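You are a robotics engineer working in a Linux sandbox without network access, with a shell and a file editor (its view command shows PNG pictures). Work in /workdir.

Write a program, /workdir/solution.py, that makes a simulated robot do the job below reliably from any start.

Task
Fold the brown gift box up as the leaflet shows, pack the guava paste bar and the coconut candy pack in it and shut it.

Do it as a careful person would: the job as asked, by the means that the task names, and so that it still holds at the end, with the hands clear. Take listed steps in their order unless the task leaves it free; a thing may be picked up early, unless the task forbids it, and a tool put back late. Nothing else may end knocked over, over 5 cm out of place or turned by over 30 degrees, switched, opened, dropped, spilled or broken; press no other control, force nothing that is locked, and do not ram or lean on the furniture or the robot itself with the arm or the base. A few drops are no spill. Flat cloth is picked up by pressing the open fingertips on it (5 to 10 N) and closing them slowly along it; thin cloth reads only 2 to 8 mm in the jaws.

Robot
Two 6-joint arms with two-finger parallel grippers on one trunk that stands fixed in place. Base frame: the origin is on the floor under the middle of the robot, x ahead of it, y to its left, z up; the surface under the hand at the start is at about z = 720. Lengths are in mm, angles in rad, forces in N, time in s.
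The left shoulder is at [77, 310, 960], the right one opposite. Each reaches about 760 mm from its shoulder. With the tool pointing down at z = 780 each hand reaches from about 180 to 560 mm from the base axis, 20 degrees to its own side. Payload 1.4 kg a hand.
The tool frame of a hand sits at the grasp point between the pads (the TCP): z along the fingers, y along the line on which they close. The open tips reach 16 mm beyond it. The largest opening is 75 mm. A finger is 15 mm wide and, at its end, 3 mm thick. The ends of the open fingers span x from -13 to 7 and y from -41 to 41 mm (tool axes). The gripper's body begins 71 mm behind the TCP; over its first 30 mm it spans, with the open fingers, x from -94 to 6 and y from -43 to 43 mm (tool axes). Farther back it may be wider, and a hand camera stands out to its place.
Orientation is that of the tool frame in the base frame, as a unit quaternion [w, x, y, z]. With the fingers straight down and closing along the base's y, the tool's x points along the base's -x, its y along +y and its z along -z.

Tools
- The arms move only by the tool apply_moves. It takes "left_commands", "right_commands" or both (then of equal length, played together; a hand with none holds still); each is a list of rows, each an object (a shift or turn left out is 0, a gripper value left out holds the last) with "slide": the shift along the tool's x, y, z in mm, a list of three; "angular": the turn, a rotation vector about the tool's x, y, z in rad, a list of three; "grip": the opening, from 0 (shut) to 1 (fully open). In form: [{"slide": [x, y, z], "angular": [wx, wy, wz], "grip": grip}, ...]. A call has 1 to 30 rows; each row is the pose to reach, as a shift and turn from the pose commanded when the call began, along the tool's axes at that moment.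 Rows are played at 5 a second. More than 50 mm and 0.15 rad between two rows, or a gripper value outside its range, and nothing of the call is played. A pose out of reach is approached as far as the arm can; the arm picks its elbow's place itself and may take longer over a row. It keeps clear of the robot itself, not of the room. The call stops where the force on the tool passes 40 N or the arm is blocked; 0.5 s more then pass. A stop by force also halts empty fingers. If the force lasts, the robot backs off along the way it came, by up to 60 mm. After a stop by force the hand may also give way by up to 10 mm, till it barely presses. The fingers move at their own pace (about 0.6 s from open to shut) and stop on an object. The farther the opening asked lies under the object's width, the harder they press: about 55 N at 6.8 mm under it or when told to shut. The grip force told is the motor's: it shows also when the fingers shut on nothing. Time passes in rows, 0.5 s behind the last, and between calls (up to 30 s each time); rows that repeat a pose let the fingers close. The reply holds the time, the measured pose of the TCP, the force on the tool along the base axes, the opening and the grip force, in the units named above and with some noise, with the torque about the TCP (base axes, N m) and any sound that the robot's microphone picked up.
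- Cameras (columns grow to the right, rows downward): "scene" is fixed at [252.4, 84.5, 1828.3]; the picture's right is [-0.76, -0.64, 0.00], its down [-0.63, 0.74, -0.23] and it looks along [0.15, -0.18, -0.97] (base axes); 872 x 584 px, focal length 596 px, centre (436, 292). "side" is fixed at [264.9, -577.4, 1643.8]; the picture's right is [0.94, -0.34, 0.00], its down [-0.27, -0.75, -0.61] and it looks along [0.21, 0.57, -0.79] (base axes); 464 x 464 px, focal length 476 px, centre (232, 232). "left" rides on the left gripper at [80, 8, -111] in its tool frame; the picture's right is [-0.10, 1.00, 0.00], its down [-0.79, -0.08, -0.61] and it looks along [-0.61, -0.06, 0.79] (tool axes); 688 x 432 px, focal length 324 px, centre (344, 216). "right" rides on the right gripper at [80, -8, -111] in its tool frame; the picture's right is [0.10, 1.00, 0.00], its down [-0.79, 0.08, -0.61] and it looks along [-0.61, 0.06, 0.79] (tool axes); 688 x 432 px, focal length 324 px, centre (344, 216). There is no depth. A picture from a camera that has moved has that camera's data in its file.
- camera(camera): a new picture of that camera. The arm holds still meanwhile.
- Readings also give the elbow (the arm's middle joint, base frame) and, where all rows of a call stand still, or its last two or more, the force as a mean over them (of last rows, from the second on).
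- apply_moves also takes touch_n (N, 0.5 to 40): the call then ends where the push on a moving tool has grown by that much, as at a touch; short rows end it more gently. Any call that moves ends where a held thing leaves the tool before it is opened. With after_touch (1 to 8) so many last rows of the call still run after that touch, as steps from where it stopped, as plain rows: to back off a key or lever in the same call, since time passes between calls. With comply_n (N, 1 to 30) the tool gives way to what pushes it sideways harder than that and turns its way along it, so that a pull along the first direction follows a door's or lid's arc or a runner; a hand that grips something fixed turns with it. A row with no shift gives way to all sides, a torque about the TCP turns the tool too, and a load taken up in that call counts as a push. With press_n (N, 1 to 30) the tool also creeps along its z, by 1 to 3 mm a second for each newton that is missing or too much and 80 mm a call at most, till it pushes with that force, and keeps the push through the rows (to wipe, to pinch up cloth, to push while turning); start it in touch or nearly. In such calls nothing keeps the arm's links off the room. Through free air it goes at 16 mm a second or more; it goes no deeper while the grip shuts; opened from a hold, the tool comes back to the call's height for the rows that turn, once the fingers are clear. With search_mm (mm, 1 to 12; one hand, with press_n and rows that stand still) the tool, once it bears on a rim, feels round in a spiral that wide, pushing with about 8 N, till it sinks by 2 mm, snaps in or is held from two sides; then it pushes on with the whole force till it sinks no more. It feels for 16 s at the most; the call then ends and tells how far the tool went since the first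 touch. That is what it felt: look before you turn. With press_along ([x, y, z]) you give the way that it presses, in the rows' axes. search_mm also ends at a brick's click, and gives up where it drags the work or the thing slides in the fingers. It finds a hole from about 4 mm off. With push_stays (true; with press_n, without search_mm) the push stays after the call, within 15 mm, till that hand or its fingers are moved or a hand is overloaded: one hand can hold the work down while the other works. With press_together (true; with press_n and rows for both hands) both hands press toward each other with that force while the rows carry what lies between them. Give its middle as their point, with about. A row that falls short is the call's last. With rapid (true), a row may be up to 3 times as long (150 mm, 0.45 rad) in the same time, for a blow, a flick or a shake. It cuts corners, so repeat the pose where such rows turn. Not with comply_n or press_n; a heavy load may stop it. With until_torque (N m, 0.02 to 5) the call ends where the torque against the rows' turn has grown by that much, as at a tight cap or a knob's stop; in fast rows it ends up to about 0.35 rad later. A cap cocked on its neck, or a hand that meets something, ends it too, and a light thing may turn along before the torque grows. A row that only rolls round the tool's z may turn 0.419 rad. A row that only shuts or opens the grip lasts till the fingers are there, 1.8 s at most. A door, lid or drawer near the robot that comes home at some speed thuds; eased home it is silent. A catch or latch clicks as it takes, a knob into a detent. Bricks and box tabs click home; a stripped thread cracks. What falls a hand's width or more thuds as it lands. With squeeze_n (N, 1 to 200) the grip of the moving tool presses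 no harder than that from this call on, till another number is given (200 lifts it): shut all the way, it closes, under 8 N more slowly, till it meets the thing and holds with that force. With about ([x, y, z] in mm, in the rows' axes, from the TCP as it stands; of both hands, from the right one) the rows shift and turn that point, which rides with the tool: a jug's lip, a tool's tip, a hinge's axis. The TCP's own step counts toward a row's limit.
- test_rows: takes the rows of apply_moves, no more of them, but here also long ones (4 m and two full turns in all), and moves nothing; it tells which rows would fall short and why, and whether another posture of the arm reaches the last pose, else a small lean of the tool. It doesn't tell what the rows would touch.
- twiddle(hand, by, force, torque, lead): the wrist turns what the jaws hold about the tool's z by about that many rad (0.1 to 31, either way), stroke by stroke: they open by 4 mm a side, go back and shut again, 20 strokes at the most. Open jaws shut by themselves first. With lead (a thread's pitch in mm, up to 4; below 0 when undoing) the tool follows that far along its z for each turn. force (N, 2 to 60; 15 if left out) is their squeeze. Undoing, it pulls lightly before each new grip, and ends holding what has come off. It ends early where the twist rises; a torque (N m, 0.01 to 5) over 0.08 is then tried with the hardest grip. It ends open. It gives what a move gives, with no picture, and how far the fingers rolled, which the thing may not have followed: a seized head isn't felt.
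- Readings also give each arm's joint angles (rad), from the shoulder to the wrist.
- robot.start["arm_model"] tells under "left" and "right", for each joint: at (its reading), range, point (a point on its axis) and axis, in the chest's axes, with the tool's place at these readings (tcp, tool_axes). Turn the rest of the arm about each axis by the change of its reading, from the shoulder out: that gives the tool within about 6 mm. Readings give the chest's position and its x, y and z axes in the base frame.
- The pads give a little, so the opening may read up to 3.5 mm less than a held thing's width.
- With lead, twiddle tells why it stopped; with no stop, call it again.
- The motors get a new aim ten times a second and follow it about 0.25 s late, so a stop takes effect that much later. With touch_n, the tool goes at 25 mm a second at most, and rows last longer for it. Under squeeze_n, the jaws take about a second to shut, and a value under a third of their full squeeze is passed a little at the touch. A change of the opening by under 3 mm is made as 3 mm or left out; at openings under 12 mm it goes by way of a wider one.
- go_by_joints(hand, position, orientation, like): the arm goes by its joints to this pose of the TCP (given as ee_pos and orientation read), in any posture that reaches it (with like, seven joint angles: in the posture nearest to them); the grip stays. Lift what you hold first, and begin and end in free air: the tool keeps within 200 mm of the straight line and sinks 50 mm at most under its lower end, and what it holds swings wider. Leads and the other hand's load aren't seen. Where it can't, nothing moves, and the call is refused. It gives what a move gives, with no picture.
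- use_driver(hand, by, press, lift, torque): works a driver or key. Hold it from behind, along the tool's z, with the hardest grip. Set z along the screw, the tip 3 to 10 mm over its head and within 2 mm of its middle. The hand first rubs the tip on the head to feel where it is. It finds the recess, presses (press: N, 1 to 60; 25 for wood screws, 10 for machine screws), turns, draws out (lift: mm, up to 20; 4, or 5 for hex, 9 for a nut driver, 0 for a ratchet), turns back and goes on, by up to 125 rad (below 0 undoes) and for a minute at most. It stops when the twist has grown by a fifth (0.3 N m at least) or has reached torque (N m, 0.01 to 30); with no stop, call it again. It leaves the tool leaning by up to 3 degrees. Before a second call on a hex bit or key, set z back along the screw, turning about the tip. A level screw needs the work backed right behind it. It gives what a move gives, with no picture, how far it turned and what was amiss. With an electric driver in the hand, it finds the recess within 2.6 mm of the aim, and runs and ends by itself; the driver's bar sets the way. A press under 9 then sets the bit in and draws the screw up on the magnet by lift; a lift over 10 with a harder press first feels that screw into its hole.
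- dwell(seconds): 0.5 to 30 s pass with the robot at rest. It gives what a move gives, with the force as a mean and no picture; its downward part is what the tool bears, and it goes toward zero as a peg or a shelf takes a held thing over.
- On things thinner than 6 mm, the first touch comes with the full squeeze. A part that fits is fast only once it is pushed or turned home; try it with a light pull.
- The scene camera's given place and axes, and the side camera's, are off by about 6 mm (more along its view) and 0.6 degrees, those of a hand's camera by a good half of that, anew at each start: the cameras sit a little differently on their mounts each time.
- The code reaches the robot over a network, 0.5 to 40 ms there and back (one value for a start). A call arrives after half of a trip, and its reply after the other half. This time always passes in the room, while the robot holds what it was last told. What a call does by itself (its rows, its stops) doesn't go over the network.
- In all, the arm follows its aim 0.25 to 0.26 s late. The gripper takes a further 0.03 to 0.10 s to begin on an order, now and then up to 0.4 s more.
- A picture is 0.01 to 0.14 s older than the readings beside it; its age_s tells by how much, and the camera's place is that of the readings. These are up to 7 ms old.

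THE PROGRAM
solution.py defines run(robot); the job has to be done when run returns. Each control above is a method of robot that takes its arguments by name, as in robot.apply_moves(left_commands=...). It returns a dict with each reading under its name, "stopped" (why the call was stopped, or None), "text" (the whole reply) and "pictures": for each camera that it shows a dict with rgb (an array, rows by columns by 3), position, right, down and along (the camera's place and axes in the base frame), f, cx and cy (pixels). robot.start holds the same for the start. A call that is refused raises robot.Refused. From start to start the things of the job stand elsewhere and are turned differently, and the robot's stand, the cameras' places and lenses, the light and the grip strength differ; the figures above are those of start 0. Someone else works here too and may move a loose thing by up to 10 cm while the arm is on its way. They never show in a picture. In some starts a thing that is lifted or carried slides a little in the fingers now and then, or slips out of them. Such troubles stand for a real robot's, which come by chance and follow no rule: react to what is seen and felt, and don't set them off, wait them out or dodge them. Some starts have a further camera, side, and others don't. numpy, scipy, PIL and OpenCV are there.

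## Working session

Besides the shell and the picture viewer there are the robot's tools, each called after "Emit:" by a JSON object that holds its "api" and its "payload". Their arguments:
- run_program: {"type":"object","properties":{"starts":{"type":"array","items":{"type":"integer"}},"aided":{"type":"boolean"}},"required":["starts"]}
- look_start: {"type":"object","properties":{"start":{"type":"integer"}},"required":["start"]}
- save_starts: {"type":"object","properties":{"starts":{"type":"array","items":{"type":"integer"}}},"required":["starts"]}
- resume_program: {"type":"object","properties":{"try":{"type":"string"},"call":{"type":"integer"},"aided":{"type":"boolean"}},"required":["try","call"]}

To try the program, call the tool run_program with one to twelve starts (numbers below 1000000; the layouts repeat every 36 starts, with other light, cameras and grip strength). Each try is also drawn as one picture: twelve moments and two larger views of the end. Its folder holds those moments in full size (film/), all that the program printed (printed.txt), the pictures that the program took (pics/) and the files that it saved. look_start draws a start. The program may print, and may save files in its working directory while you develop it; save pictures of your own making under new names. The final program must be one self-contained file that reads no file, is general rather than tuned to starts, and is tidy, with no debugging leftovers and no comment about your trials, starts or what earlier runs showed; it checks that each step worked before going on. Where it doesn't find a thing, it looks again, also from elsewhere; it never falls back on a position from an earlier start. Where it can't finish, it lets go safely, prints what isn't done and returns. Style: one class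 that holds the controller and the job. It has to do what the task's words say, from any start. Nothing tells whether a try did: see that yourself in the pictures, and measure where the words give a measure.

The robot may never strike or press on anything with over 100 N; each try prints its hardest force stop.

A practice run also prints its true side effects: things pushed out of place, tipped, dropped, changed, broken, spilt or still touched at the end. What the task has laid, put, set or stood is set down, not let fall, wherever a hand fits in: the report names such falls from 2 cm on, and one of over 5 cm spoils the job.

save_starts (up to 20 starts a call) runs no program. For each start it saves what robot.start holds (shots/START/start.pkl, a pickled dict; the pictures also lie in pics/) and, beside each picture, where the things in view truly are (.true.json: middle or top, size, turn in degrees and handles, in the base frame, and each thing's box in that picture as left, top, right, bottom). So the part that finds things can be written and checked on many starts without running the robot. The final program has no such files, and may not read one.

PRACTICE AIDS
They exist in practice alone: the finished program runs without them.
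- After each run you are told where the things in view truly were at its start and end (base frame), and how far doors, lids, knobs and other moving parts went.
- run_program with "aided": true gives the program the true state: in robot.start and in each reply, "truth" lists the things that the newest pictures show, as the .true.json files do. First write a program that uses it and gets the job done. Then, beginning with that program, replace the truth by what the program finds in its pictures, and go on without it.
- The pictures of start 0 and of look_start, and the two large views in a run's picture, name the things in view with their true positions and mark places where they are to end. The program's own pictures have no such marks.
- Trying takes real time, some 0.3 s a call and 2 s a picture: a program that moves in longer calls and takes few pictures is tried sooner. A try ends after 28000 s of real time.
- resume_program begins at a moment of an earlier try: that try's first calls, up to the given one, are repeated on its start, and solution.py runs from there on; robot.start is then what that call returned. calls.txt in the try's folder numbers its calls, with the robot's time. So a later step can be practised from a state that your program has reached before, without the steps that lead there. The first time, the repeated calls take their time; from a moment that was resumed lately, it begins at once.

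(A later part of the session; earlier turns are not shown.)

```bash
cd /workdir; cat ops.py; cat solution.py
```

```text
from lib import *
from box import PAN,frames
def margin(b,h,M):
    best=-9
    for q0 in (b.q[h],[0,.8,1.2,.9,1.57,0],[0,.6,2,-.3,1.57,0]):
        q,ok=b.kin[h].ik(M[:3,:3],M[:3,3],q0); q=q-b.dq[h]
        if ok: best=max(best,min((q-LIM[0]).min(),(LIM[1]-q).min()))
    return best
def goto(b,h,M,w,up=0):
    b.travel(h,solve(b,h,M)[1],w/75); b.w[h]=w
def drag(b,h,p,roll,target,F=14,w=70,tilt=0):
    B0=b.B.copy(); y0=b.yaw; d=(target[2]-y0+180)%360-180
    K=lambda z,f=0:(b.load(h,b.P((*p,z),roll,tilt,0),(0,0,-f)),w)
    goto(b,h,K(70)[0],w); b.keys(h,[K(15)],v=20); b.keys(h,[(*K(3),3),(*K(3,F),4)],v=6); b.ts(h,'pressed')
    ks=[]; prev=K(3)[0]
    for t in np.linspace(0,1,19)[1:]:
        b.setbox(*(B0[:2,3]+t*(np.array(target[:2])-B0[:2,3])),y0+t*d); M=K(3)[0]
        ks.append((b.load(h,M,np.r_[.3*F*unit(M[:2,3]-prev[:2,3]),-F]),w)); prev=M
    b.keys(h,ks,v=15); b.ts(h,'dragged'); b.keys(h,[(*K(3,F),2),(*K(3),4),K(80)],v=20)
def hold(b,h,p,az,tilt,roll,F=20,via=None):
    K=lambda d,f=0:(b.load(h,b.P(np.add(p,d),az,tilt,roll),(0,0,-f)),0)
    up=-lean(az,tilt)[:,2]; up=up/up[2]
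    if via is None: goto(b,h,K(up*70)[0],0)
    b.keys(h,[K(up*70),K(up*12)],v=20); b.keys(h,[(*K(0*up),3),(*K(0*up,F),6)],v=8); b.ts(h,'hold')
    return lambda:b.keys(h,[(*K(0*up),5),K(up*80)],v=20)
class Edge:
    """poses of the outer fingertip in the plane across a hinge"""
    def __init__(s,b,h,n,u):
        s.b,s.h,s.H,s.u=b,h,b.H(n,0),u
        s.flip=max((1,-1),key=lambda f:margin(b,h,s.H@ptT(Rx(-50)@ori((0,0,-1),(0,f,0)),(u,60,20))))
    def c(s,w): return (0,s.flip*w/2,15)
    def __call__(s,y,z,tilt,w,F=(0,0),*n):
        M=s.H@ptT(Rx(-tilt)@ori((0,0,-1),(0,s.flip,0)),(s.u,y,z),s.c(w))
        return (s.b.load(s.h,M,s.H[:3,:3]@[0,*F],s.c(w)),w,*n)
    def pol(s,r,th,tilt,w,Fr=0,Ft=0,n=0,rows=0):
        c,si=np.cos(np.radians(th)),np.sin(np.radians(th))
        return s(r*c+n*si,r*si-n*c,tilt,w,(-Fr*c-Ft*si,-Fr*si+Ft*c),rows)
BULK=np.array([(83,0,-119,24),(-86,35,-70,10),(-86,-35,-70,10),(-2,35,-70,10),(-2,-35,-70,10),(-44,0,-170,33),(-90,0,-166,33),(0,0,15,6)],float)
def solve(b,h,M):
    best=(-9,None)
    for q0 in ([0,.8,1.2,.9,1.57,0],[0,.6,2,-.3,1.57,0]):
        q,ok=b.kin[h].ik(M[:3,:3],M[:3,3],q0); r=q-b.dq[h]
        if ok: best=max(best,(min((r-LIM[0]).min(),(LIM[1]-r).min()),q),key=lambda t:t[0])
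        if best[0]>0: break
    return best
def room(b,h,M):
    p=at(M,BULK[:,:3]); return min(solve(b,h,M)[0]*200,(p[:,0]-BULK[:,3]).min()-175)
def both(b,ks,v=20,**kw):
    n=len(next(iter(ks.values()))); P={h:[] for h in ks}; G={h:[] for h in ks}; A=dict(b.cmd)
    for i in range(n):
        m=max(max(len(b.line(A[h],k[i][0],v)),k[i][2] if len(k[i])>2 else 1) for h,k in ks.items())
        for h,k in ks.items():
            P[h]+=[lerp(A[h],k[i][0],(j+1)/m) for j in range(m)]; G[h]+=[k[i][1]/75]*m; A[h]=k[i][0]; b.w[h]=k[i][1]
    return b.play(P,G,**kw)
SPOTS=[(s*x,y) for s in(1,-1) for x,y in((108,-82),(108,82),(120,0),(102,166),(188,0))]+[(0,242)]
def boxT(x,y,yaw): return T(Rz(yaw),(x,y,720))
def stroke(b,target,edge=200,F=10):
    p0=np.r_[b.B[:2,3],b.yaw]; d=np.array(target)-p0; d[2]=(d[2]+180)%360-180; d*=min(1,50/abs(d[2]))
    B=lambda t:boxT(*(p0+t*d)); opts={}
    for h,s in(('left',-1),('right',1)):
        opts[h]=[]
        for p in SPOTS:
            ws=[at(B(t),(*p,3)) for t in(0,.5,1)]
            if min(w[0] for w in ws)<edge+25: continue
            r,R=max(((min(room(b,h,ptT(R,w)) for w in ws[::2]),R) for R in(lean(s*az,t,s*ro) for az,t,ro in((80,22,90),(80,22,0),(40,35,0)))),key=lambda t:min(t[0],40))
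            if r>10: opts[h].append((min(r,40),p,R,np.array(ws)))
    l,r=max(((l,r) for l in opts['left'] for r in opts['right']),key=lambda t:min(t[0][0],t[1][0])+min((t[0][3][:,1]-t[1][3][:,1]).min(),220))
    b.say('stroke',l[:2],r[:2],d)
    ch={'left':l,'right':r}
    def K(h,t,z,f=0,mu=0,*n):
        _,p,R,ws=ch[h]; u=at(B(t+.01),(*p,3))-at(B(t),(*p,3))
        return (b.load(h,ptT(R,at(B(t),(*p,3+z))),mu*f*unit(u)-[0,0,f]),0,*n)
    for h in ch: goto(b,h,K(h,0,70)[0],0)
    both(b,{h:[K(h,0,12)] for h in ch},v=20); both(b,{h:[K(h,0,0,0,0,3),K(h,0,0,F,0,3)] for h in ch},v=8)
    both(b,{h:[K(h,t,0,F,.35) for t in np.linspace(0,1,9)]+[K(h,1,0,F,.35,2)] for h in ch},v=15)
    both(b,{h:[K(h,1,0,0,0,3),K(h,1,70)] for h in ch},v=20)
    b.say('  aimed',p0+d); b.shot('scene','cal'); b.locate(); b.angles('  got')
def chain(lens,angs):
    a=np.radians(np.cumsum(angs)); return np.dot(lens,np.cos(a)),np.dot(lens,np.sin(a)),np.degrees(a[-1])
def prise(b,h,E,lens,angs,Fr,Ft,tilt=-15,w=45):
    R=sum(lens); c=E.c(w)
    goto(b,h,E(R+9,70,8,w)[0],w); b.keys(h,[E(R+9,15,8,w)],v=25); b.keys(h,[E(R+9,-1.5,8,w),E(R+9,-1.5,8,w,(0,-3),2)],v=5)
    b.keys(h,[E(R-2,-1.5,8,w,(-Fr-2,-2),5)]); b.ts(h,'push',c)
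    ks=[]
    for t in np.linspace(0,1,9)[1:]:
        y,z,a=chain(lens,t*np.array(angs)); s,co=np.sin(np.radians(a)),np.cos(np.radians(a)); ft=Ft*t**.5
        ks.append(E(y-2*co+1.5*s,z-2*s-1.5*co,8+(tilt-8)*t,w,(-Fr*co-ft*s,-Fr*s+ft*co),2))
    b.keys(h,ks,v=10); b.dwell(3); b.ts(h,'prised',c)
    b.keys(h,[E(y+12,z,tilt,w,(0,0),2),E(R+15,z+10,10,w)],v=20); b.angles('  let go')
def pinchlift(b,h,n,u,flip,R=62.5,top=56,beta=3,grow=0,look=True,wait=3,gap=6):
    def Q(z,phi,w,d,F=0,share=0,g=None): return b.load(h,pinch(b.H(n,0),u,d,z,phi,w,beta+max(phi-15,0)*grow,flip),(0,0,-F),(0,flip*(-w/2+share*w),15)),g or w
    w0=min(75,R+gap+8); d0=w0-R-gap
    goto(b,h,Q(80,-2.5,w0,d0)[0],w0); b.keys(h,[(*Q(20,-2.5,w0,d0),5)],v=20)
    if look: b.look(h)
    b.keys(h,[Q(10,-2.5,w0,d0),(*Q(1,-2.5,w0,d0),4),(*Q(1,-2.5,w0,d0,16,.25),5)],v=5)
    ws=list(np.arange(w0-3,R-5.6,-3)); b.keys(h,[Q(1,-2.5,w,min(d0,w-R+2.5),16,.25) for w in ws+ws[-1:]])
    for ps in np.array_split(np.linspace(0,top,int(top/6)+1),1):
        b.keys(h,[(*Q(1+3*np.sin(np.radians(p)),p,R-4.5,-3,21,0,g=R-5.5),2) for p in ps])
    b.dwell(wait); b.angles('peak')
    b.keys(h,[(b.cmd[h],75,3)]); b.keys(h,[Q(2,top,75,3),Q(6,top-6,75,9),Q(8,8,75,9),Q(80,8,75,5)],v=20); b.angles('free')
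def away(b,h,y=300,z=900):
    s=1 if h=='left' else -1; goto(b,h,tipT(lean(-s*90,20,-s*90),(380,s*y,z)),b.w.get(h,75))
def G(b,h,n,u,flip,th,phi=0,a=21,F=0,sq=0,beta=3,R=62.5):
    m=np.radians(90-th+phi); w=min(a*np.tan(m)+3/np.cos(m),72); H=b.H(n,0); t=np.radians(th)
    M=H@ptT(Rx(phi)@Ry(-beta)@ori((0,0,-1),(0,flip,0)),(u,R*np.cos(t)+1.5*np.sin(t),R*np.sin(t)-1.5*np.cos(t)),(0,flip*w/2,15-a))
    return b.load(h,M,(0,0,-F)),(0 if sq else w)
def quiet(b):
    say=b.say
    b.say=lambda *a:None if 'left the tool' in str(a) else say(*a)
class Grip:
    def __init__(s,b,h,u,flip,beta,r=42): s.b,s.h,s.u,s.flip,s.beta,s.r=b,h,u,flip,beta,r
    def K(s,th,w,F=0,out=0,pitch=None,z=0,rows=1):
        b=s.b; H=b.H('front',th); M=b.H('front',th if pitch is None else pitch)@T(Rz(s.beta)@ori((0,-1,0),(0,0,-s.flip)),(0,0,0))
        M=ptT(M[:3,:3],at(H,(s.u,s.r,0))+[0,0,z])@T(np.eye(3),(0,0,-out))
        s.M=M; return b.fk(s.h,b.ik(s.h,b.load(s.h,M,(0,0,-F)))[0]+s.bias),w,rows
    bias=0
    def trim(s,th,z=1.5,n=2):
        b,h=s.b,s.h
        for i in range(n):
            s.K(th,0,z=z); s.bias=s.bias+b.ik(h,s.M)[0]-b.ik(h,b.pose[h])[0]; b.keys(h,[s.K(th,0,z=z,rows=4)]); b.aim[h]=s.M; b.ts(h,'trim')
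    def take(s,lim=0):
        b,h=s.b,s.h; th=b.ang['front']; p=max(th,lim); w=24+(p-th)*.8
        goto(b,h,s.K(th,w,0,60,p)[0],w); b.keys(h,[s.K(th,w,0,0,p,rows=6)],v=15)
        b.keys(h,[s.K((th+p)/2,w/2,0,0,p,rows=2),s.K(p,0,0,0,p,rows=2),s.K(p,0,rows=4)],squeeze_n=200); b.st(h,'grip')
        b.keys(h,[s.K(t,0,6) for t in np.linspace(p,90,8)]+[s.K(90,0,6,rows=2)]); b.st(h,'up')
    def carry(s,x,y,yaw):
        b=s.b; p0=np.r_[b.B[:2,3],b.yaw]; d=np.array([x,y,yaw])-p0; d[2]=(d[2]+180)%360-180; ks=[]
        for t in np.linspace(0,1,7)[1:]: b.setbox(*(p0+t*d)); ks.append(s.K(85,0,2))
        b.keys(s.h,ks+[s.K(85,0,z=1.5,rows=3)],v=10); s.trim(85)
    def press(s,th=90,F=20): s.b.keys(s.h,[s.K(th,0,F,rows=5)]); s.b.aim[s.h]=s.M; s.b.ts(s.h,'press')
    def leave(s,th=55):
        b,h=s.b,s.h; b.keys(h,[s.K(85,0,2,rows=3)]); s.bias=0; b.keys(h,[s.K(th,0,1),s.K(th,36,rows=4),s.K(th,36,0,60)],v=15)
def back_off(M,d): return M@T(np.eye(3),(0,0,-d))
def ear(b,h,n,top=150,z=22,r=34,wait=5):
    sx=1 if n[-1]=='R' else -1
    def K(t,out=0):
        H=b.H(n,t); p=at(H,(0,r,-1.5-out)); ax=H[:3,0]*np.sign(H[2,0]); p=p+ax*(720+z-p[2])/ax[2]
        R=b.B[:3,:3]@(lean(90+90*sx,40,0) if n[0]=='f' else lean(90+sx*np.interp(t,(30,140),(90,52)),53,90*sx))
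        nb=H[:3,2]; return ptT(R,p-nb*(abs(nb@R[:,0])*5.5+abs(nb@R[:,1])*2.6)),0
    a0=b.ang[n]; M=K(a0,14)[0]
    goto(b,h,back_off(M,70),0); b.keys(h,[(M,0)],v=20); b.aim[h]=M; b.ts(h,'at'); b.ang[n]=None
    b.keys(h,[K(t) for t in range(15,136,15)],v=7); b.aim[h]=K(135)[0]; b.ts(h,'135')
    for i in range(2): b.track(h,[K(top)],gain=.7,v=7)
    b.dwell(wait); b.ts(h,'held')
    b.keys(h,[K(t) for t in np.arange(top-15,69,-15)]+[K(70,10),(back_off(K(70,10)[0],60),0)],v=12); b.angles('rel'); b.ang[n]=88
def upright(b,h,sx):
    def K(t,out=0): return b.B@ptT(lean(90+90*sx,63,90*sx),at(np.linalg.inv(b.B)@b.H('back',t),(sx*76,32,-7.5-out))),0
    M=K(55,12)[0]; goto(b,h,back_off(M,90),0); b.ang['back']=None; b.keys(h,[(M,0)],v=20)
    b.keys(h,[K(t) for t in(65,80,92,92)],v=6); b.aim[h]=K(92)[0]; b.ts(h,'upright'); b.keys(h,[K(80),K(68),K(65,5),(back_off(K(65,5)[0],90),0)],v=8); b.angles('rel'); b.ang['back']=85
def side(b,h,t,g):
    sx=1 if t=='R' else -1; H=b.H('outer'+t,0); e=lambda a:np.array([np.cos(np.radians(a)),np.sin(np.radians(a))])
    def K(p,tilt,w,upper=True,beta=24,y=-15,rows=1):
        R=Rx(-tilt)@Ry(sx*beta)@ori((0,0,-1),(0,-sx,0)) if 0 else Rx(-tilt)@Ry(sx*beta)@ori((0,0,-1),(0,sx*FL,0))
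        return H@ptT(R,(-sx*y,*p),(0,(-1 if upper else 1)*sx*FL*w/2,15)),w,rows
    P=lambda a,be,r=35:63*e(a)+7*e(a+be/2)+r*e(a+be)
    goto(b,h,K((150,70),55,0,y=-25)[0],0)
    first=t=='R'
    b.keys(g.h,[g.K(88,0,z=1.5,rows=4),g.K(90,0,z=32 if first else 22)],v=8); b.angles('lifted')
    for n in('outer','top','inner'): b.ang[n+t]=None
    b.keys(h,[K((150,15),63,0,y=-25,beta=10),K((145,7),63,0,y=-25,beta=10),K((100,7),63,0,y=-25,beta=10),K((100,20),63,0,y=-25,beta=10)],v=12); b.ts(h,'under')
    a=78 if first else 89
    b.keys(g.h,[g.K(a,0,z=1.5),g.K(a,0,20,rows=5)],v=8); b.angles('down')
    U=lambda a,w=0:K(P(a,10)+2*e(a+10-90),63,w)
    if first:
        b.keys(h,[U(a) for a in list(range(15,55,5))+[40,30,20,12]]+[K((160,25),60,0),K((160,90),55,0)],v=10); b.angles('pre'); b.keys(g.h,[g.K(90,0,20,rows=4)])
        upright(b,h,sx)
        goto(b,h,K((160,90),55,0)[0],0); b.keys(h,[K((160,25),60,0),U(10)],v=15)
    b.keys(h,[U(a,np.interp(a,(30,75),(0,60))) for a in range(15,90,5)]+[K(P(88,10)+(2,0),63,60)],v=8); b.aim[h]=b.cmd[h]; b.ts(h,'88')
    def S(be,rows=2):
        p=P(90,be)+1.5*e(be); d=np.array([np.interp(be,(10,60,120,160),(24,8,3,1.5)),np.interp(be,(10,90,180),(48,42,28))])-p
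        return K(p,np.degrees(np.arctan2(-d[1],d[0])),np.linalg.norm(d),rows=rows)
    b.K,b.S=K,S
def roll(b,h,t,g):
    sx=1 if t=='R' else -1; H=b.H('outer'+t,0); e=lambda a:np.array([np.cos(np.radians(a)),np.sin(np.radians(a))])
    def K(p,tilt,w,upper=True,beta=24,y=-15,rows=1):
        R=Rx(-tilt)@Ry(sx*beta)@ori((0,0,-1),(0,sx*FL,0))
        return H@ptT(R,(-sx*y,*p),(0,(-1 if upper else 1)*sx*FL*w/2,15)),w,rows
    P=lambda a,be,r=35:63*e(a)+7*e(a+be/2)+r*e(a+be)
    def S(be,rows=2):
        p=P(90,be)+1.5*e(be)+(0,np.interp(be,(60,120),(0,3))); d=np.array([np.interp(be,(10,60,120,160),(24,8,3,1.5)),np.interp(be,(10,90,180),(48,42,31))])-p
        return K(p,np.degrees(np.arctan2(-d[1],d[0])),np.linalg.norm(d),rows=rows,beta=np.interp(be,(60,145),(24,32)),y=np.interp(be,(60,145),(-15,-8)))
    for ks in((25,40,55),(70,85,100),(115,130),(145,)):
        b.track(h,[S(k) for k in ks],gain=.5,v=8); b.ts(h,str(ks[-1]))
    V=lambda z,w,rows=2:K((2.5-w,z),0,w,y=-2,beta=32,rows=rows)
    b.track(h,[V(24,30,4),V(12,30,4)],gain=.5,v=8); b.ts(h,'deep')
    b.keys(h,[V(z,w,3) for z,w in((12,26),(13,23),(15,20),(17,17),(18,14))],v=8); b.aim[h]=b.cmd[h]; b.ts(h,'w14')
    b.heard=''
    for i in range(3):
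        M=V(16,9)[0]
        b.keys(h,[(M,0,6),(b.load(h,M,(0,0,-4)),0,4)],squeeze_n=7+4*i); b.ts(h,'sq')
        if 'click' in b.heard: break
        b.keys(h,[(b.load(h,M,(0,0,-4)),13,5)]); b.ts(h,'13')
        if 'click' in b.heard: break
    b.keys(h,[(b.pose[h],30,4)],squeeze_n=200); b.angles('open'); b.keys(h,[(back_off(b.cmd[h],80),30)]); b.angles('out')
SQ=12
FL=-1
def seat(b,h,sx,F=12):
    K=lambda z,f=0:(b.load(h,b.P((sx*82,-8,z),90,32,-90*sx*FL*-1),(0,0,-f)),0)
    goto(b,h,K(120)[0],0); b.keys(h,[K(76)],v=20); b.track(h,[K(72),K(69)],gain=.8); b.ts(h,'over')
    b.heard=''
    for f in(4,8,F): b.track(h,[(K(64,f)[0],0,4)],gain=0); b.ts(h,'seat%d'%f)
    b.keys(h,[K(66),K(120)],v=15); b.angles('seated')
def pack(b,h,name,z,tilt=12):
    s=1 if h=='left' else -1; t=b.truth[name]; c=np.array(t['centre'],float)
    az=max((t['yaw'],t['yaw']+180),key=lambda a:margin(b,h,ptT(lean(a,tilt),c)))
    G=lambda dz:ptT(lean(az,tilt),(c[0],c[1],725+dz))
    goto(b,h,G(90),75); b.keys(h,[(G(30),75)]); b.track(h,[(G(8),75),(G(0),75,2)],gain=.7); b.ts(h,'at pack')
    b.keys(h,[(b.cmd[h],0,6)],squeeze_n=12); b.ts(h,'held'); b.keys(h,[(G(40),0),(G(130),0)],v=20)
    P=lambda dz,o=0:b.P((-s*o,0,z+5+dz),90-s*90,tilt,0)
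    goto(b,h,P(95-z,170),0); b.keys(h,[(P(85-z),0)]); b.track(h,[(P(75-z),0),(P(50-z),0),(P(15),0),(P(2),0),(P(0),0,2)],gain=.7); b.ts(h,'down'); b.say(b.truth[name])
    w=b.last[h+'_width']+9
    b.keys(h,[(b.cmd[h],w,4)]); M=b.cmd[h].copy(); M[2,3]+=85-z; b.keys(h,[(M,w),(P(85-z,170),w)],squeeze_n=200); b.ts(h,'out'); b.say(b.truth[name]['centre'],b.truth[name]['yaw']); away(b,h)
def holder(b,h):
    s=1 if h=='left' else -1
    return Grip(b,h,50*s,-s,-26*s,r=46)
def letgo(b,g):
    b.keys(g.h,[g.K(89,0,2,rows=3),g.K(89,24,rows=4),g.K(89,24,0,60)],v=15); away(b,g.h)
def grab(b,g):
    h=g.h; goto(b,h,g.K(89,24,0,60)[0],24); b.track(h,[g.K(89,24,0,25),g.K(89,24)],gain=.7); b.keys(h,[(b.cmd[h],12,2),(b.cmd[h],0,4)],squeeze_n=200); g.press()
def tuckfold(b,h,top=118,back=-40,beta=35):
    s=1 if h=='right' else -1; L0,T0=b.ang['lid'],b.ang['tuck']
    def K(L,Tk,w,out=0,rows=1,fl=None):
        M=face(b.H('tuck',Tk,{**b.ang,'lid':L}),s*30,36,-s*beta,fl or flip)
        return back_off(M,out),w,rows
    flip=max((1,-1),key=lambda f:min(margin(b,h,K(L,Tk,0,fl=f)[0]) for L,Tk in((L0,T0),(back,top)))); b.say('flip',flip)
    goto(b,h,K(L0,T0,30,60)[0],30); b.track(h,[K(L0,T0,30,20),K(L0,T0,30)],gain=.6); b.ts(h,'at tuck')
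    b.keys(h,[K(L0,T0,15,rows=2),K(L0,T0,0,rows=4)],squeeze_n=20); b.ts(h,'grip'); b.ang['tuck']=None
    for ts in((.2,.4,.6),(.8,1,1)):
        b.keys(h,[K(L0+t*(back-L0),T0+t*(top-T0),0,rows=2) for t in ts],v=10); b.aim[h]=b.cmd[h]; b.ts(h,'fold')
    b.dwell(2)
    b.keys(h,[K(-15,90,0),K(0,85,0),K(10,75,0,rows=3)],v=12); b.angles('fwd')
    b.keys(h,[K(5,72,40,rows=4),K(5,72,40,70)],v=12,squeeze_n=200); b.angles('rel'); away(b,h)
def wing(b,h,top=25):
    L=b.ang['lid']; sx=1 if h=='right' else -1; Hl=b.H('lid',L); n='wing'+'LR'[sx>0]
    R=b.B[:3,:3]@Rx(L)@lean(90+90*sx,60,0); side=np.sign(R[:,1]@Hl[:3,2])
    def K(x,d,w,s=55,rows=1): return ptT(R,at(Hl,(sx*x,s,d)),(0,side*w/2,15)),w,rows
    b.ang[n]=None
    goto(b,h,K(180,-18,10,90)[0],10)
    def go(tag,*ks,**kw):
        b.track(h,[K(*k,**kw) for k in ks],gain=.5,v=8); b.ts(h,tag)
    go('behind',(118,-18,10))
    go('30',(118,0,20),(113,20,35))
    go('60',(98,38,55))
    go('90',(78,44,62))
    go('120',(56,38,52))
    go('140',(44,28,40))
    go('155',(36,top-3,top+3),(36,top-4,top),rows=3)
    b.dwell(4); b.ts(h,'held')
    b.keys(h,[K(40,30,42),K(56,42,56),K(80,50,66),K(110,50,66),K(180,50,66,90)],v=10); b.angles('out'); away(b,h)
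def shut(b,h):
    s=1 if h=='right' else -1; L0,T0=b.ang['lid'],b.ang['tuck']
    def K(L,Tk,r,w,pitch,up=0,rows=1):
        R=b.B[:3,:3]@Rx(pitch)@lean(90+90*s,15,0); side=-np.sign(R[:,1]@b.B[:3,1])
        return ptT(R,at(b.H('tuck',Tk,{**b.ang,'lid':L}),(s*10,r,-1.5))+[0,0,up],(0,side*w/2,15)),w,rows
    def V(L,Tk,r,pitch,gap=0):
        M=K(L,Tk,r,0,pitch)[0]; Hl=np.linalg.inv(b.H('lid',L)); p=at(Hl,at(M,(0,0,15))); u=Hl[:3,:3]@M[:3,1]
        return K(L,Tk,r,min((p[2]+1.5)/abs(u[2])+gap,70),pitch,rows=2)
    b.ang['lid']=b.ang['tuck']=None
    goto(b,h,K(L0,T0,36,60,0,50)[0],60)
    def go(tag,*ks): b.track(h,ks,gain=.5,v=8); b.ts(h,tag)
    go('on',K(L0,T0,36,60,0,8))
    go('a',K(L0+5,T0+8,36,60,0),K(20,80,36,60,0))
    go('b',K(30,90,36,60,0),V(38,102,36,0,6))
    go('c',V(44,116,36,4))
    go('d',V(52,116,36,8),V(58,116,35,12))
    go('e',V(64,116,34,15))
    def Q(L,F=0,up=0,w=75,r=70):
        R=b.B[:3,:3]@Rx(15)@lean(90+90*s,15,0); side=np.sign(R[:,1]@b.B[:3,1])
        return b.load(h,ptT(R,at(b.H('lid',L),(s*10,r,-1.5))+[0,0,up],(0,side*w/2,15)),(0,0,-F)),w,3
    b.keys(h,[Q(66,w=55),Q(70,w=62)]); b.angles('in'); b.keys(h,[Q(80),Q(90),Q(90,6)],v=8); b.angles('down'); b.dwell(3); b.angles('down')
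    b.keys(h,[Q(90),Q(90,0,30),Q(90,0,90)],v=10); b.angles('free'); away(b,h); b.dwell(5); b.angles('end')
import sys; sys.path.insert(0,'/workdir')
from ops import *
def packs(b): pass
def wingR(b):
    g=holder(b,'left'); grab(b,g); b.shot('scene','cal'); b.locate(); wing(b,'right'); letgo(b,g); b.shot('scene'); b.locate()
def wingL(b):
    g=holder(b,'right'); grab(b,g); b.shot('scene','cal'); b.locate(); wing(b,'left'); b.shot('scene'); b.locate()
def tuck(b):
    g=holder(b,'right'); tuckfold(b,'left'); letgo(b,g); b.shot('scene'); b.shot('right'); b.locate()
def close(b):
    shut(b,'right'); b.shot('scene'); b.shot('right'); b.locate()
def run(robot): stages(robot,[packs,wingR,wingL,tuck,close],'054/packs')
```

```bash
cd /workdir; cat box.py kin.py dry.py geo.py fake.py; cat sh.sh sh2.sh show.py util.py
```

```text
import numpy as np, cv2
from lib import T, rot, ex, rv
def _panels():
    P={'floor':(None,None,None,[(-88,-51.5),(88,-51.5),(88,51.5),(-88,51.5)]),
       'front':('floor',(0,-51.5),(0,-1),[(-85,-51.5),(-85,-114),(85,-114),(85,-51.5)]),
       'back':('floor',(0,51.5),(0,1),[(85,51.5),(85,114.5),(-85,114.5),(-85,51.5)]),
       'lid':('back',(0,114.5),(0,1),[(76.5,114.5),(76.5,213.5),(-76.5,213.5),(-76.5,114.5)]),
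       'tuck':('lid',(0,213.5),(0,1),[(72.5,213.5),(72.5,252),(69,263),(62,269.5),(54,271.5),(-54,271.5),(-62,269.5),(-69,263),(-72.5,252),(-72.5,213.5)])}
    side={'outer':('floor',88,[(88,-52.7),(151,-52.7),(151,52.7),(88,52.7)]),
          'top':('outer',151,[(151,-48.5),(158,-48.5),(158,48.5),(151,48.5)]),
          'inner':('top',158,[(158,-48.3),(217.5,-45.3),(217.5,45.3),(158,48.3)]),
          'fear':('front',85,[(85,-111.7),(106,-110.7),(131.5,-96),(131.5,-58),(128,-54.5),(85,-54.5)]),
          'bear':('back',85,[(85,54.5),(128,54.5),(131.5,58),(131.5,96),(106,110.7),(85,111.7)]),
          'wing':('lid',76.5,[(76.5,116.7),(90,120.5),(104,129.7),(117.7,143.3),(130,159.5),(130,188),(76.5,206.7)])}
    for n,(par,x,poly) in side.items():
        for s,t in((1,'R'),(-1,'L')):
            P[n+t]=(par+t if par in side else par,(s*x,0),(s,0),[(s*a,b) for a,b in poly][::s])
    return {n:(a,b,c,np.array(d,float)) for n,(a,b,c,d) in P.items()}
PAN=_panels(); NAMES=list(PAN)
TR={'front wall':'front','back wall':'back','lid':'lid','tuck flap':'tuck'}
for w,t in(('left','L'),('right','R')):
    TR.update({w+' outer wall':'outer'+t,w+' wall top':'top'+t,w+' inner wall':'inner'+t,w+' front ear':'fear'+t,w+' back ear':'bear'+t,w+' lid wing':'wing'+t})
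def boxT(x,y,yaw,z=721.5): return T(rot((0,0,1),np.radians(yaw)),(x,y,z))
def frames(B,ang):
    F={}
    for n,(par,piv,out,_) in PAN.items():
        if par is None: F[n]=B; continue
        R=rot((out[1],-out[0],0),np.radians(ang.get(n,0))); p=np.r_[piv,0.]
        F[n]=F[par]@T(R,p-R@p)
    return F
def at(M,p): return np.asarray(p,float)@M[:3,:3].T+M[:3,3]
def camT(p): return T(np.c_[p['right'],p['down'],p['along']],p['position'])
def project(p,C,P):
    d=(P-C[:3,3])@C[:3,:3]; z=np.maximum(d[...,2],5)
    return np.stack([p['cx']-.5+p['f']*d[...,0]/z,p['cy']-.5+p['f']*d[...,1]/z],-1)
def draw(p,C,B,ang,col=(0,255,0),im=None):
    im=p['rgb'].copy() if im is None else im
    for n,M in frames(B,ang).items():
        poly=PAN[n][3]; P=at(M,np.c_[poly,np.full(len(poly),1.5)])
        if ((P-C[:3,3])@C[:3,2]).min()>15: cv2.polylines(im,[np.round(project(p,C,P)*8).astype(np.int32)],True,col,1,cv2.LINE_AA,3)
    return im
def outline(step=4):
    P=[];N=[]
    for n,(_,_,_,poly) in PAN.items():
        for a,b in zip(poly,np.roll(poly,-1,0)):
            L=np.linalg.norm(b-a); t=(b-a)/L; nr=np.array([t[1],-t[0]]); k=max(1,int(L/step))
            for i in range(k):
                p=a+(i+.5)/k*(b-a); o=p+5*nr
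                if any(cv2.pointPolygonTest(q[3].astype(np.float32),tuple(o),True)>-1 for q in PAN.values()): continue
                if abs(p[0])<12 and p[1]<-100 or abs(p[1])<11 and abs(p[0])>200: continue
                P.append(np.r_[p,1.5]);N.append(np.r_[nr,0])
    return np.array(P),np.array(N)
OP,ON=outline()
def sample(im,uv): return cv2.remap(im,uv[...,0].astype(np.float32),uv[...,1].astype(np.float32),cv2.INTER_LINEAR,borderValue=np.nan)
def fitflat(p,C,B,ranges=(40,30,20,12,8,5,3,3)):
    rgb=cv2.GaussianBlur(p['rgb'].astype(np.float32),(0,0),.8)
    g=(rgb[...,0]-rgb[...,2])/(rgb.sum(-1)+30)*3
    P=at(B,OP); N=ON@B[:3,:3].T; C=C.copy()
    for r in ranges:
        uv=project(p,C,P); tn=project(p,C,P+np.cross([0,0,1],N))-uv; tn/=np.linalg.norm(tn,axis=1)[:,None]+1e-9
        nr=np.c_[tn[:,1],-tn[:,0]]; nr*=np.sign(((project(p,C,P+N)-uv)*nr).sum(1))[:,None]
        s=np.arange(-r-3,r+3.1,.5); prof=sample(g,uv[:,None]+s[:,None]*nr[:,None])
        ins=prof[:,:-8]; out=prof[:,8:]; resp=np.nan_to_num(np.where((ins>.25)&(out<-.12),prof[:,2:-6]-prof[:,6:-2],0))
        k=resp.argmax(1); i=np.arange(len(k)); ok=(resp[i,k]>.2)&((P-C[:3,3])@C[:3,2]>30)
        w=np.maximum(resp-.6*resp[i,k][:,None],0)*(np.abs(np.arange(resp.shape[1])-k[:,None])<5)
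        e=(w*s[4:-4]).sum(1)/(w.sum(1)+1e-9)
        Jm=[]
        for j in range(6):
            d=np.zeros(6); d[j]=1; Jm.append(((project(p,C@T(ex(d[3:]/200),d[:3]),P)-uv)*nr).sum(1))
        Jm=np.array(Jm).T[ok]; e=e[ok]; d=np.zeros(6)
        for it in range(8):
            w=1/(1+((e-Jm@d)/(r/6+.2))**2)
            d=np.linalg.solve(Jm.T@(w[:,None]*Jm)+np.eye(6)*(r/10)**2,Jm.T@(w*e))
        C=C@T(ex(d[3:]/200),d[:3])
    res=e-Jm@d
    return C,ok.sum(),np.median(np.abs(res)),np.sqrt(np.diag(np.linalg.inv(Jm.T@Jm+1e-3*np.eye(6))))
import numpy as np
from scipy.spatial.transform import Rotation as Rot
def rot(axis,a):
    x,y,z=axis; K=np.array([[0,-z,y],[z,0,-x],[-y,x,0]])
    return np.eye(3)+np.sin(a)*K+(1-np.cos(a))*K@K
def Rq(q): return Rot.from_quat([q[1],q[2],q[3],q[0]]).as_matrix()
J=[0,1,3,4,5,6]
class Kin:
    def __init__(s,m,chest=(0,0,960)):
        s.at=np.array(m['at'])[J]; s.pt=np.array(m['point'])[J]+chest
        s.ax=np.array(m['axis'])[J]; s.ax/=np.linalg.norm(s.ax,axis=1)[:,None]
        s.rng=np.array(m['range'])[J]; s.tcp=np.array(m['tcp'])+chest
        s.R=Rot.from_matrix(np.array(m['tool_axes']).T).as_matrix()
    def chain(s,q):
        R=np.eye(3); t=np.zeros(3); P=[];A=[]
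        for i in range(6):
            P.append(R@s.pt[i]+t); A.append(R@s.ax[i])
            r=rot(s.ax[i],q[i]-s.at[i]); t=t+R@(s.pt[i]-r@s.pt[i]); R=R@r
        return R@s.R,R@s.tcp+t,np.array(P),np.array(A)
    def ik(s,R,p,q):
        q=np.array(q,float)
        for it in range(40):
            Rc,pc,P,A=s.chain(q)
            e=np.r_[p-pc,200*Rot.from_matrix(R@Rc.T).as_rotvec()]
            if np.abs(e).max()<.05: return q,True
            Jm=np.vstack([np.cross(A,pc-P).T,200*A.T])
            d=np.linalg.solve(Jm.T@Jm+25*np.eye(6),Jm.T@e)
            q+=d*min(1,.4/np.abs(d).max())
        return q,False
"""kinematic dry run of solution.py from its checkpoint: catches crashes, joint limits, the body limit and hand-hand gaps"""
import sys,os,re; sys.path.insert(0,'/workdir')
import ops,lib,util,geo
from ops import *
KEEP={'back':70}
def play(s,paths,grip={},**kw):
    n=max(len(p) for p in paths.values()); s.n+=1; bad=[]
    for h,p in paths.items():
        A=s.cmd[h]; worst=(999,)
        for k,M in enumerate(p):
            q,ok=s.ik(h,M,s.q[h]); s.q[h]=q; r=q-s.dq[h]; m=np.minimum(r-LIM[0],LIM[1]-r); P=at(M,BULK[:,:3])
            if not ok or m.min()<.04: bad.append(f'{h} joint {m.argmin()+1} {m.min():.2f}')
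            if (P[:,0]-BULK[:,3]).min()<175: bad.append(f'{h} body {(P[:,0]-BULK[:,3]).min():.0f}')
            if np.linalg.norm(M[:3,3]-A[:3,3])>49 or np.linalg.norm(rv(A[:3,:3].T@M[:3,:3]))>.148: bad.append('step')
            A=M
            if k%2==0:
                a=geo.arm_pts(h,q,min(s.w.get(h,75),75)); a=a[np.linalg.norm(a[:,:3]-at(M,(0,0,15)),axis=1)>62][::2]
                G=geo.panel_gap(a,s.B@T(np.eye(3),(0,0,1.5)),{n:v if v is not None else KEEP.get(n,0) for n,v in s.ang.items()})
                G={n:v for n,v in G.items() if s.ang.get(n,0) is not None and not(n[:3] in('top','inn') and s.ang.get('outer'+n[-1],0) is None)}; G['table']=(a[:,2]-a[:,3]).min()-720; n=min(G,key=G.get)
                if G[n]<5: bad.append(f'{h} near {n} {G[n]:.0f}')
        s.cmd[h]=s.pose[h]=p[-1]
    g=geo.gap(*[geo.arm_pts(h,s.q[h],min(s.w.get(h,75),75))[::3] for h in('left','right')])
    if g<12: bad.append(f'gap {g:.0f}')
    if bad: print('call',s.n,[f.name+':'+str(f.lineno) for f in __import__('traceback').extract_stack()[3:-1]][-4:],bad[0],'..',bad[-1],len(bad))
    return s.last
Bot.play=play; Bot.look=lambda s,h:0; Bot.shot=lambda s,*a:0; Bot.dwell=lambda s,t:0; Bot.mark=lambda s,n:print('mark',n); Bot.save=lambda s:0
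Bot.locate=lambda s:s.ang.update({k:DRY.get(k,0) for k,v in s.ang.items() if v is None})
DRY={"tuck":67,"lid":0,"back":85,"wingL":92,"wingR":92}
_r=Bot.restore
def restore(s,n): _r(s,n); s.pose=dict(s.cmd)
Bot.restore=restore
class R: start=util.start(15)
os.chdir('/workdir/v'); import runpy; runpy.run_path('/workdir/solution.py')['run'](R)
from util import *; from lib import *; from box import *; from reach import solve,K
from scipy.spatial import cKDTree
def seg(a,b,r,n=None):
    a,b=np.array(a,float),np.array(b,float); n=n or int(np.linalg.norm(b-a)/(r*.6))+2
    return np.c_[np.linspace(a,b,n),np.full(n,r)]
def hand_pts(w):
    S=[]
    for s in(1,-1):
        for z in np.arange(16,-57,-4.):
            d=16-z; th=np.interp(d,[0,25,66,72],[3,6,19,19]); x0=np.interp(d,[0,37,50,62,72],[-8,-41,-56,-80,-88])
            for x in np.linspace(x0,5,int((5-x0)/5)+2):
                for y in(0,th): S.append((x,s*(w/2+y),z,0))
    for x in np.linspace(-86,-2,8):
        for y in np.linspace(-35,35,7):
            for z in(-63,-78): S.append((x,y,z,8))
    return np.vstack([S,seg((-44,0,-100),(-44,0,-170),31),seg((-60,0,-166),(-90,0,-166),31),seg((-15,0,-120),(80,0,-120),12),[(83,0,-119,22)]])
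HP={w:hand_pts(w) for w in(0,20,50,75)}
def arm_pts(h,q,w=75):
    R,p,P,A=K[h].chain(q); H=HP[min(HP,key=lambda k:abs(k-w))].copy(); H[:,:3]=H[:,:3]@R.T+p
    j6=p+R@[-84,0,-166]
    return np.vstack([H,seg(P[3],j6,32),seg(P[3]-A[3]*25,P[3]+A[3]*25,33),seg(P[2],P[3],36),seg(P[1],P[2],42)])
def gap(a,b):
    d=np.linalg.norm(a[:,None,:3]-b[None,:,:3],axis=2)-a[:,3,None]-b[None,:,3]; return d.min()
def panel_gap(a,B,ang):
    out={}
    for n,M in frames(B,ang).items():
        p=at(np.linalg.inv(M),a[:,:3]); poly=PAN[n][3]; e=np.roll(poly,-1,0)-poly; nr=np.c_[e[:,1],-e[:,0]]/np.linalg.norm(e,axis=1)[:,None]
        d2=np.maximum((np.einsum('pkj,kj->pk',p[:,None,:2]-poly,nr)).max(1),0)
        out[n]=(np.hypot(d2,p[:,2])-1.5-a[:,3]).min()
    return out
def check(B,ang={},tag='',**hands):
    pts={}; s=tag
    for h,(M,w) in hands.items():
        m,q=solve(h,M)
        if q is None: print(tag,h,'unreachable'); return
        pts[h]=a=arm_pts(h,q,w); wx=K[h].chain(q)[2][3]
        g=panel_gap(a,B,ang)
        s+=f' | {h} lim {m:.2f} j5 {wx.round(0)} low {(a[a[:,3]>0,2]-a[a[:,3]>0,3]).min()-720:.0f} near '+','.join(f'{n}:{v:.0f}' for n,v in g.items() if v<8 and (n in ang or v<-2))
    if len(pts)==2: s+=f' | gap {gap(*pts.values()):.0f}'
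    print(s); return pts
def view(pts,B,ang,eyes=((-500,-300,450),(0,-650,250),(650,0,250))):
    ims=[]
    for e in eyes:
        c=at(B,(0,0,60)); e=at(B,e); z=unit(c-e); x=unit(np.cross(z,[0,0,1])); C=T(np.c_[x,np.cross(z,x),z],e); p=dict(f=700,cx=300,cy=260,rgb=np.full((420,600,3),255,np.uint8))
        items=[]
        for n,M in frames(B,ang).items():
            P=at(M,np.c_[PAN[n][3],np.zeros(len(PAN[n][3]))]); items.append((np.linalg.norm(P.mean(0)-e)+(300 if P[:,2].max()<725 else 0),'p',project(p,C,P),None))
        for h,a in pts.items():
            for s in a:
                d=(s[:3]-e)@z
                if d>100: items.append((d,h,project(p,C,s[:3]),max(1.5,s[3])*700/d))
        im=p['rgb']
        for d,k,uv,r in sorted(items,key=lambda t:-t[0]):
            if k=='p': cv2.fillPoly(im,[uv.astype(np.int32)],(210,170,120)); cv2.polylines(im,[uv.astype(np.int32)],True,(90,60,20))
            else: g=int(np.clip(200-(d-450)*.5,40,230)); cv2.circle(im,tuple(uv.astype(int)),int(r),(g,g//2,g//2) if k=='left' else (g//2,g//2,g),-1)
        ims.append(im)
    return ims
from ops import *
import util
class R:
    start=util.start(15)
def bot():
    import os; os.chdir('/workdir/v'); b=Bot(R); b.ang={}; return b
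class Dry:
    """stands in for the robot: poses follow the commands, truth stays"""
    def __init__(s,ck):
        s.c=pickle.load(open(f'/workdir/ck/{ck}.pkl','rb')); s.start=util.start(15)
python3 show.py | cut -c1-240 | sed "s/'bearL': -[0-9.]*, //; s/, 'tuck': 17.5//; s/'//g"
python3 show.py | sed "s/'//g; s/[fb]ear[LR]: [0-9.]*,* *//g; s/outer[LR]: [0-9.]*,* *//g; s/top[LR]: [0-9.]*,* *//g; s/inner[LR]: [0-9.]*,* *//g" | cut -c1-200
import sys; from util import *
d=sorted(glob.glob('/workdir/runs/*'))[-1]
print(d); print(open(d+'/log.txt').read())
try:
    D=pickle.load(open(d+'/data.pkl','rb')); ims=[]
    for x in [x for x in D if x["tag"]!="cal"]:
        im=x['pic']['rgb'].copy()
        if x['cam'] in('left','right'): im=np.ascontiguousarray(im[::-1,::-1])
        cv2.putText(im,f"{x['n']} {x['tag']}",(5,20),0,.7,(255,255,0),2); ims.append(cv2.resize(im,(int(im.shape[1]*330/im.shape[0]),330),interpolation=cv2.INTER_AREA))
    sheet(ims,3,'a')
except Exception as e: print(e)
import json,glob,pickle,numpy as np,cv2
from PIL import Image
def start(s): return pickle.load(open(f'/workdir/shots/{s}/start.pkl','rb'))
def truth(s):
    things={}
    for f in glob.glob(f'/workdir/shots/{s}/pics/*.true.json'):
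        for t in json.load(open(f))['things']: things.setdefault(t['name'],t)
    return things
def proj(p,P):
    d=np.asarray(P,float)-p['position']
    z=d@p['along']
    return np.stack([p['cx']+p['f']*(d@p['right'])/z,p['cy']+p['f']*(d@p['down'])/z],-1)
def rect(p,c,yaw,z,xr,yr,k):
    xs=np.arange(xr[0],xr[1],1/k); ys=np.arange(yr[1],yr[0],-1/k)
    X,Y=np.meshgrid(xs,ys); a=np.radians(yaw)
    P=np.stack([c[0]+X*np.cos(a)-Y*np.sin(a),c[1]+X*np.sin(a)+Y*np.cos(a),0*X+z],-1)
    uv=proj(p,P).astype(np.float32)
    return cv2.remap(p['rgb'],uv[...,0]-.5,uv[...,1]-.5,cv2.INTER_CUBIC)
def sheet(ims,cols,name,w=None):
    ims=[Image.fromarray(np.ascontiguousarray(i)) for i in ims]
    if w: ims=[i.resize((w,int(i.height*w/i.width)),Image.LANCZOS) for i in ims]
    W=max(i.width for i in ims);H=max(i.height for i in ims)
    S=Image.new('RGB',(cols*W,-(-len(ims)//cols)*H))
    for k,i in enumerate(ims): S.paste(i,(k%cols*W,k//cols*H))
    S.save('/workdir/v/'+name+'.png')
def data(n): return pickle.load(open(glob.glob(f'/workdir/runs/{n:03d}_*/data.pkl')[0],'rb'))
```

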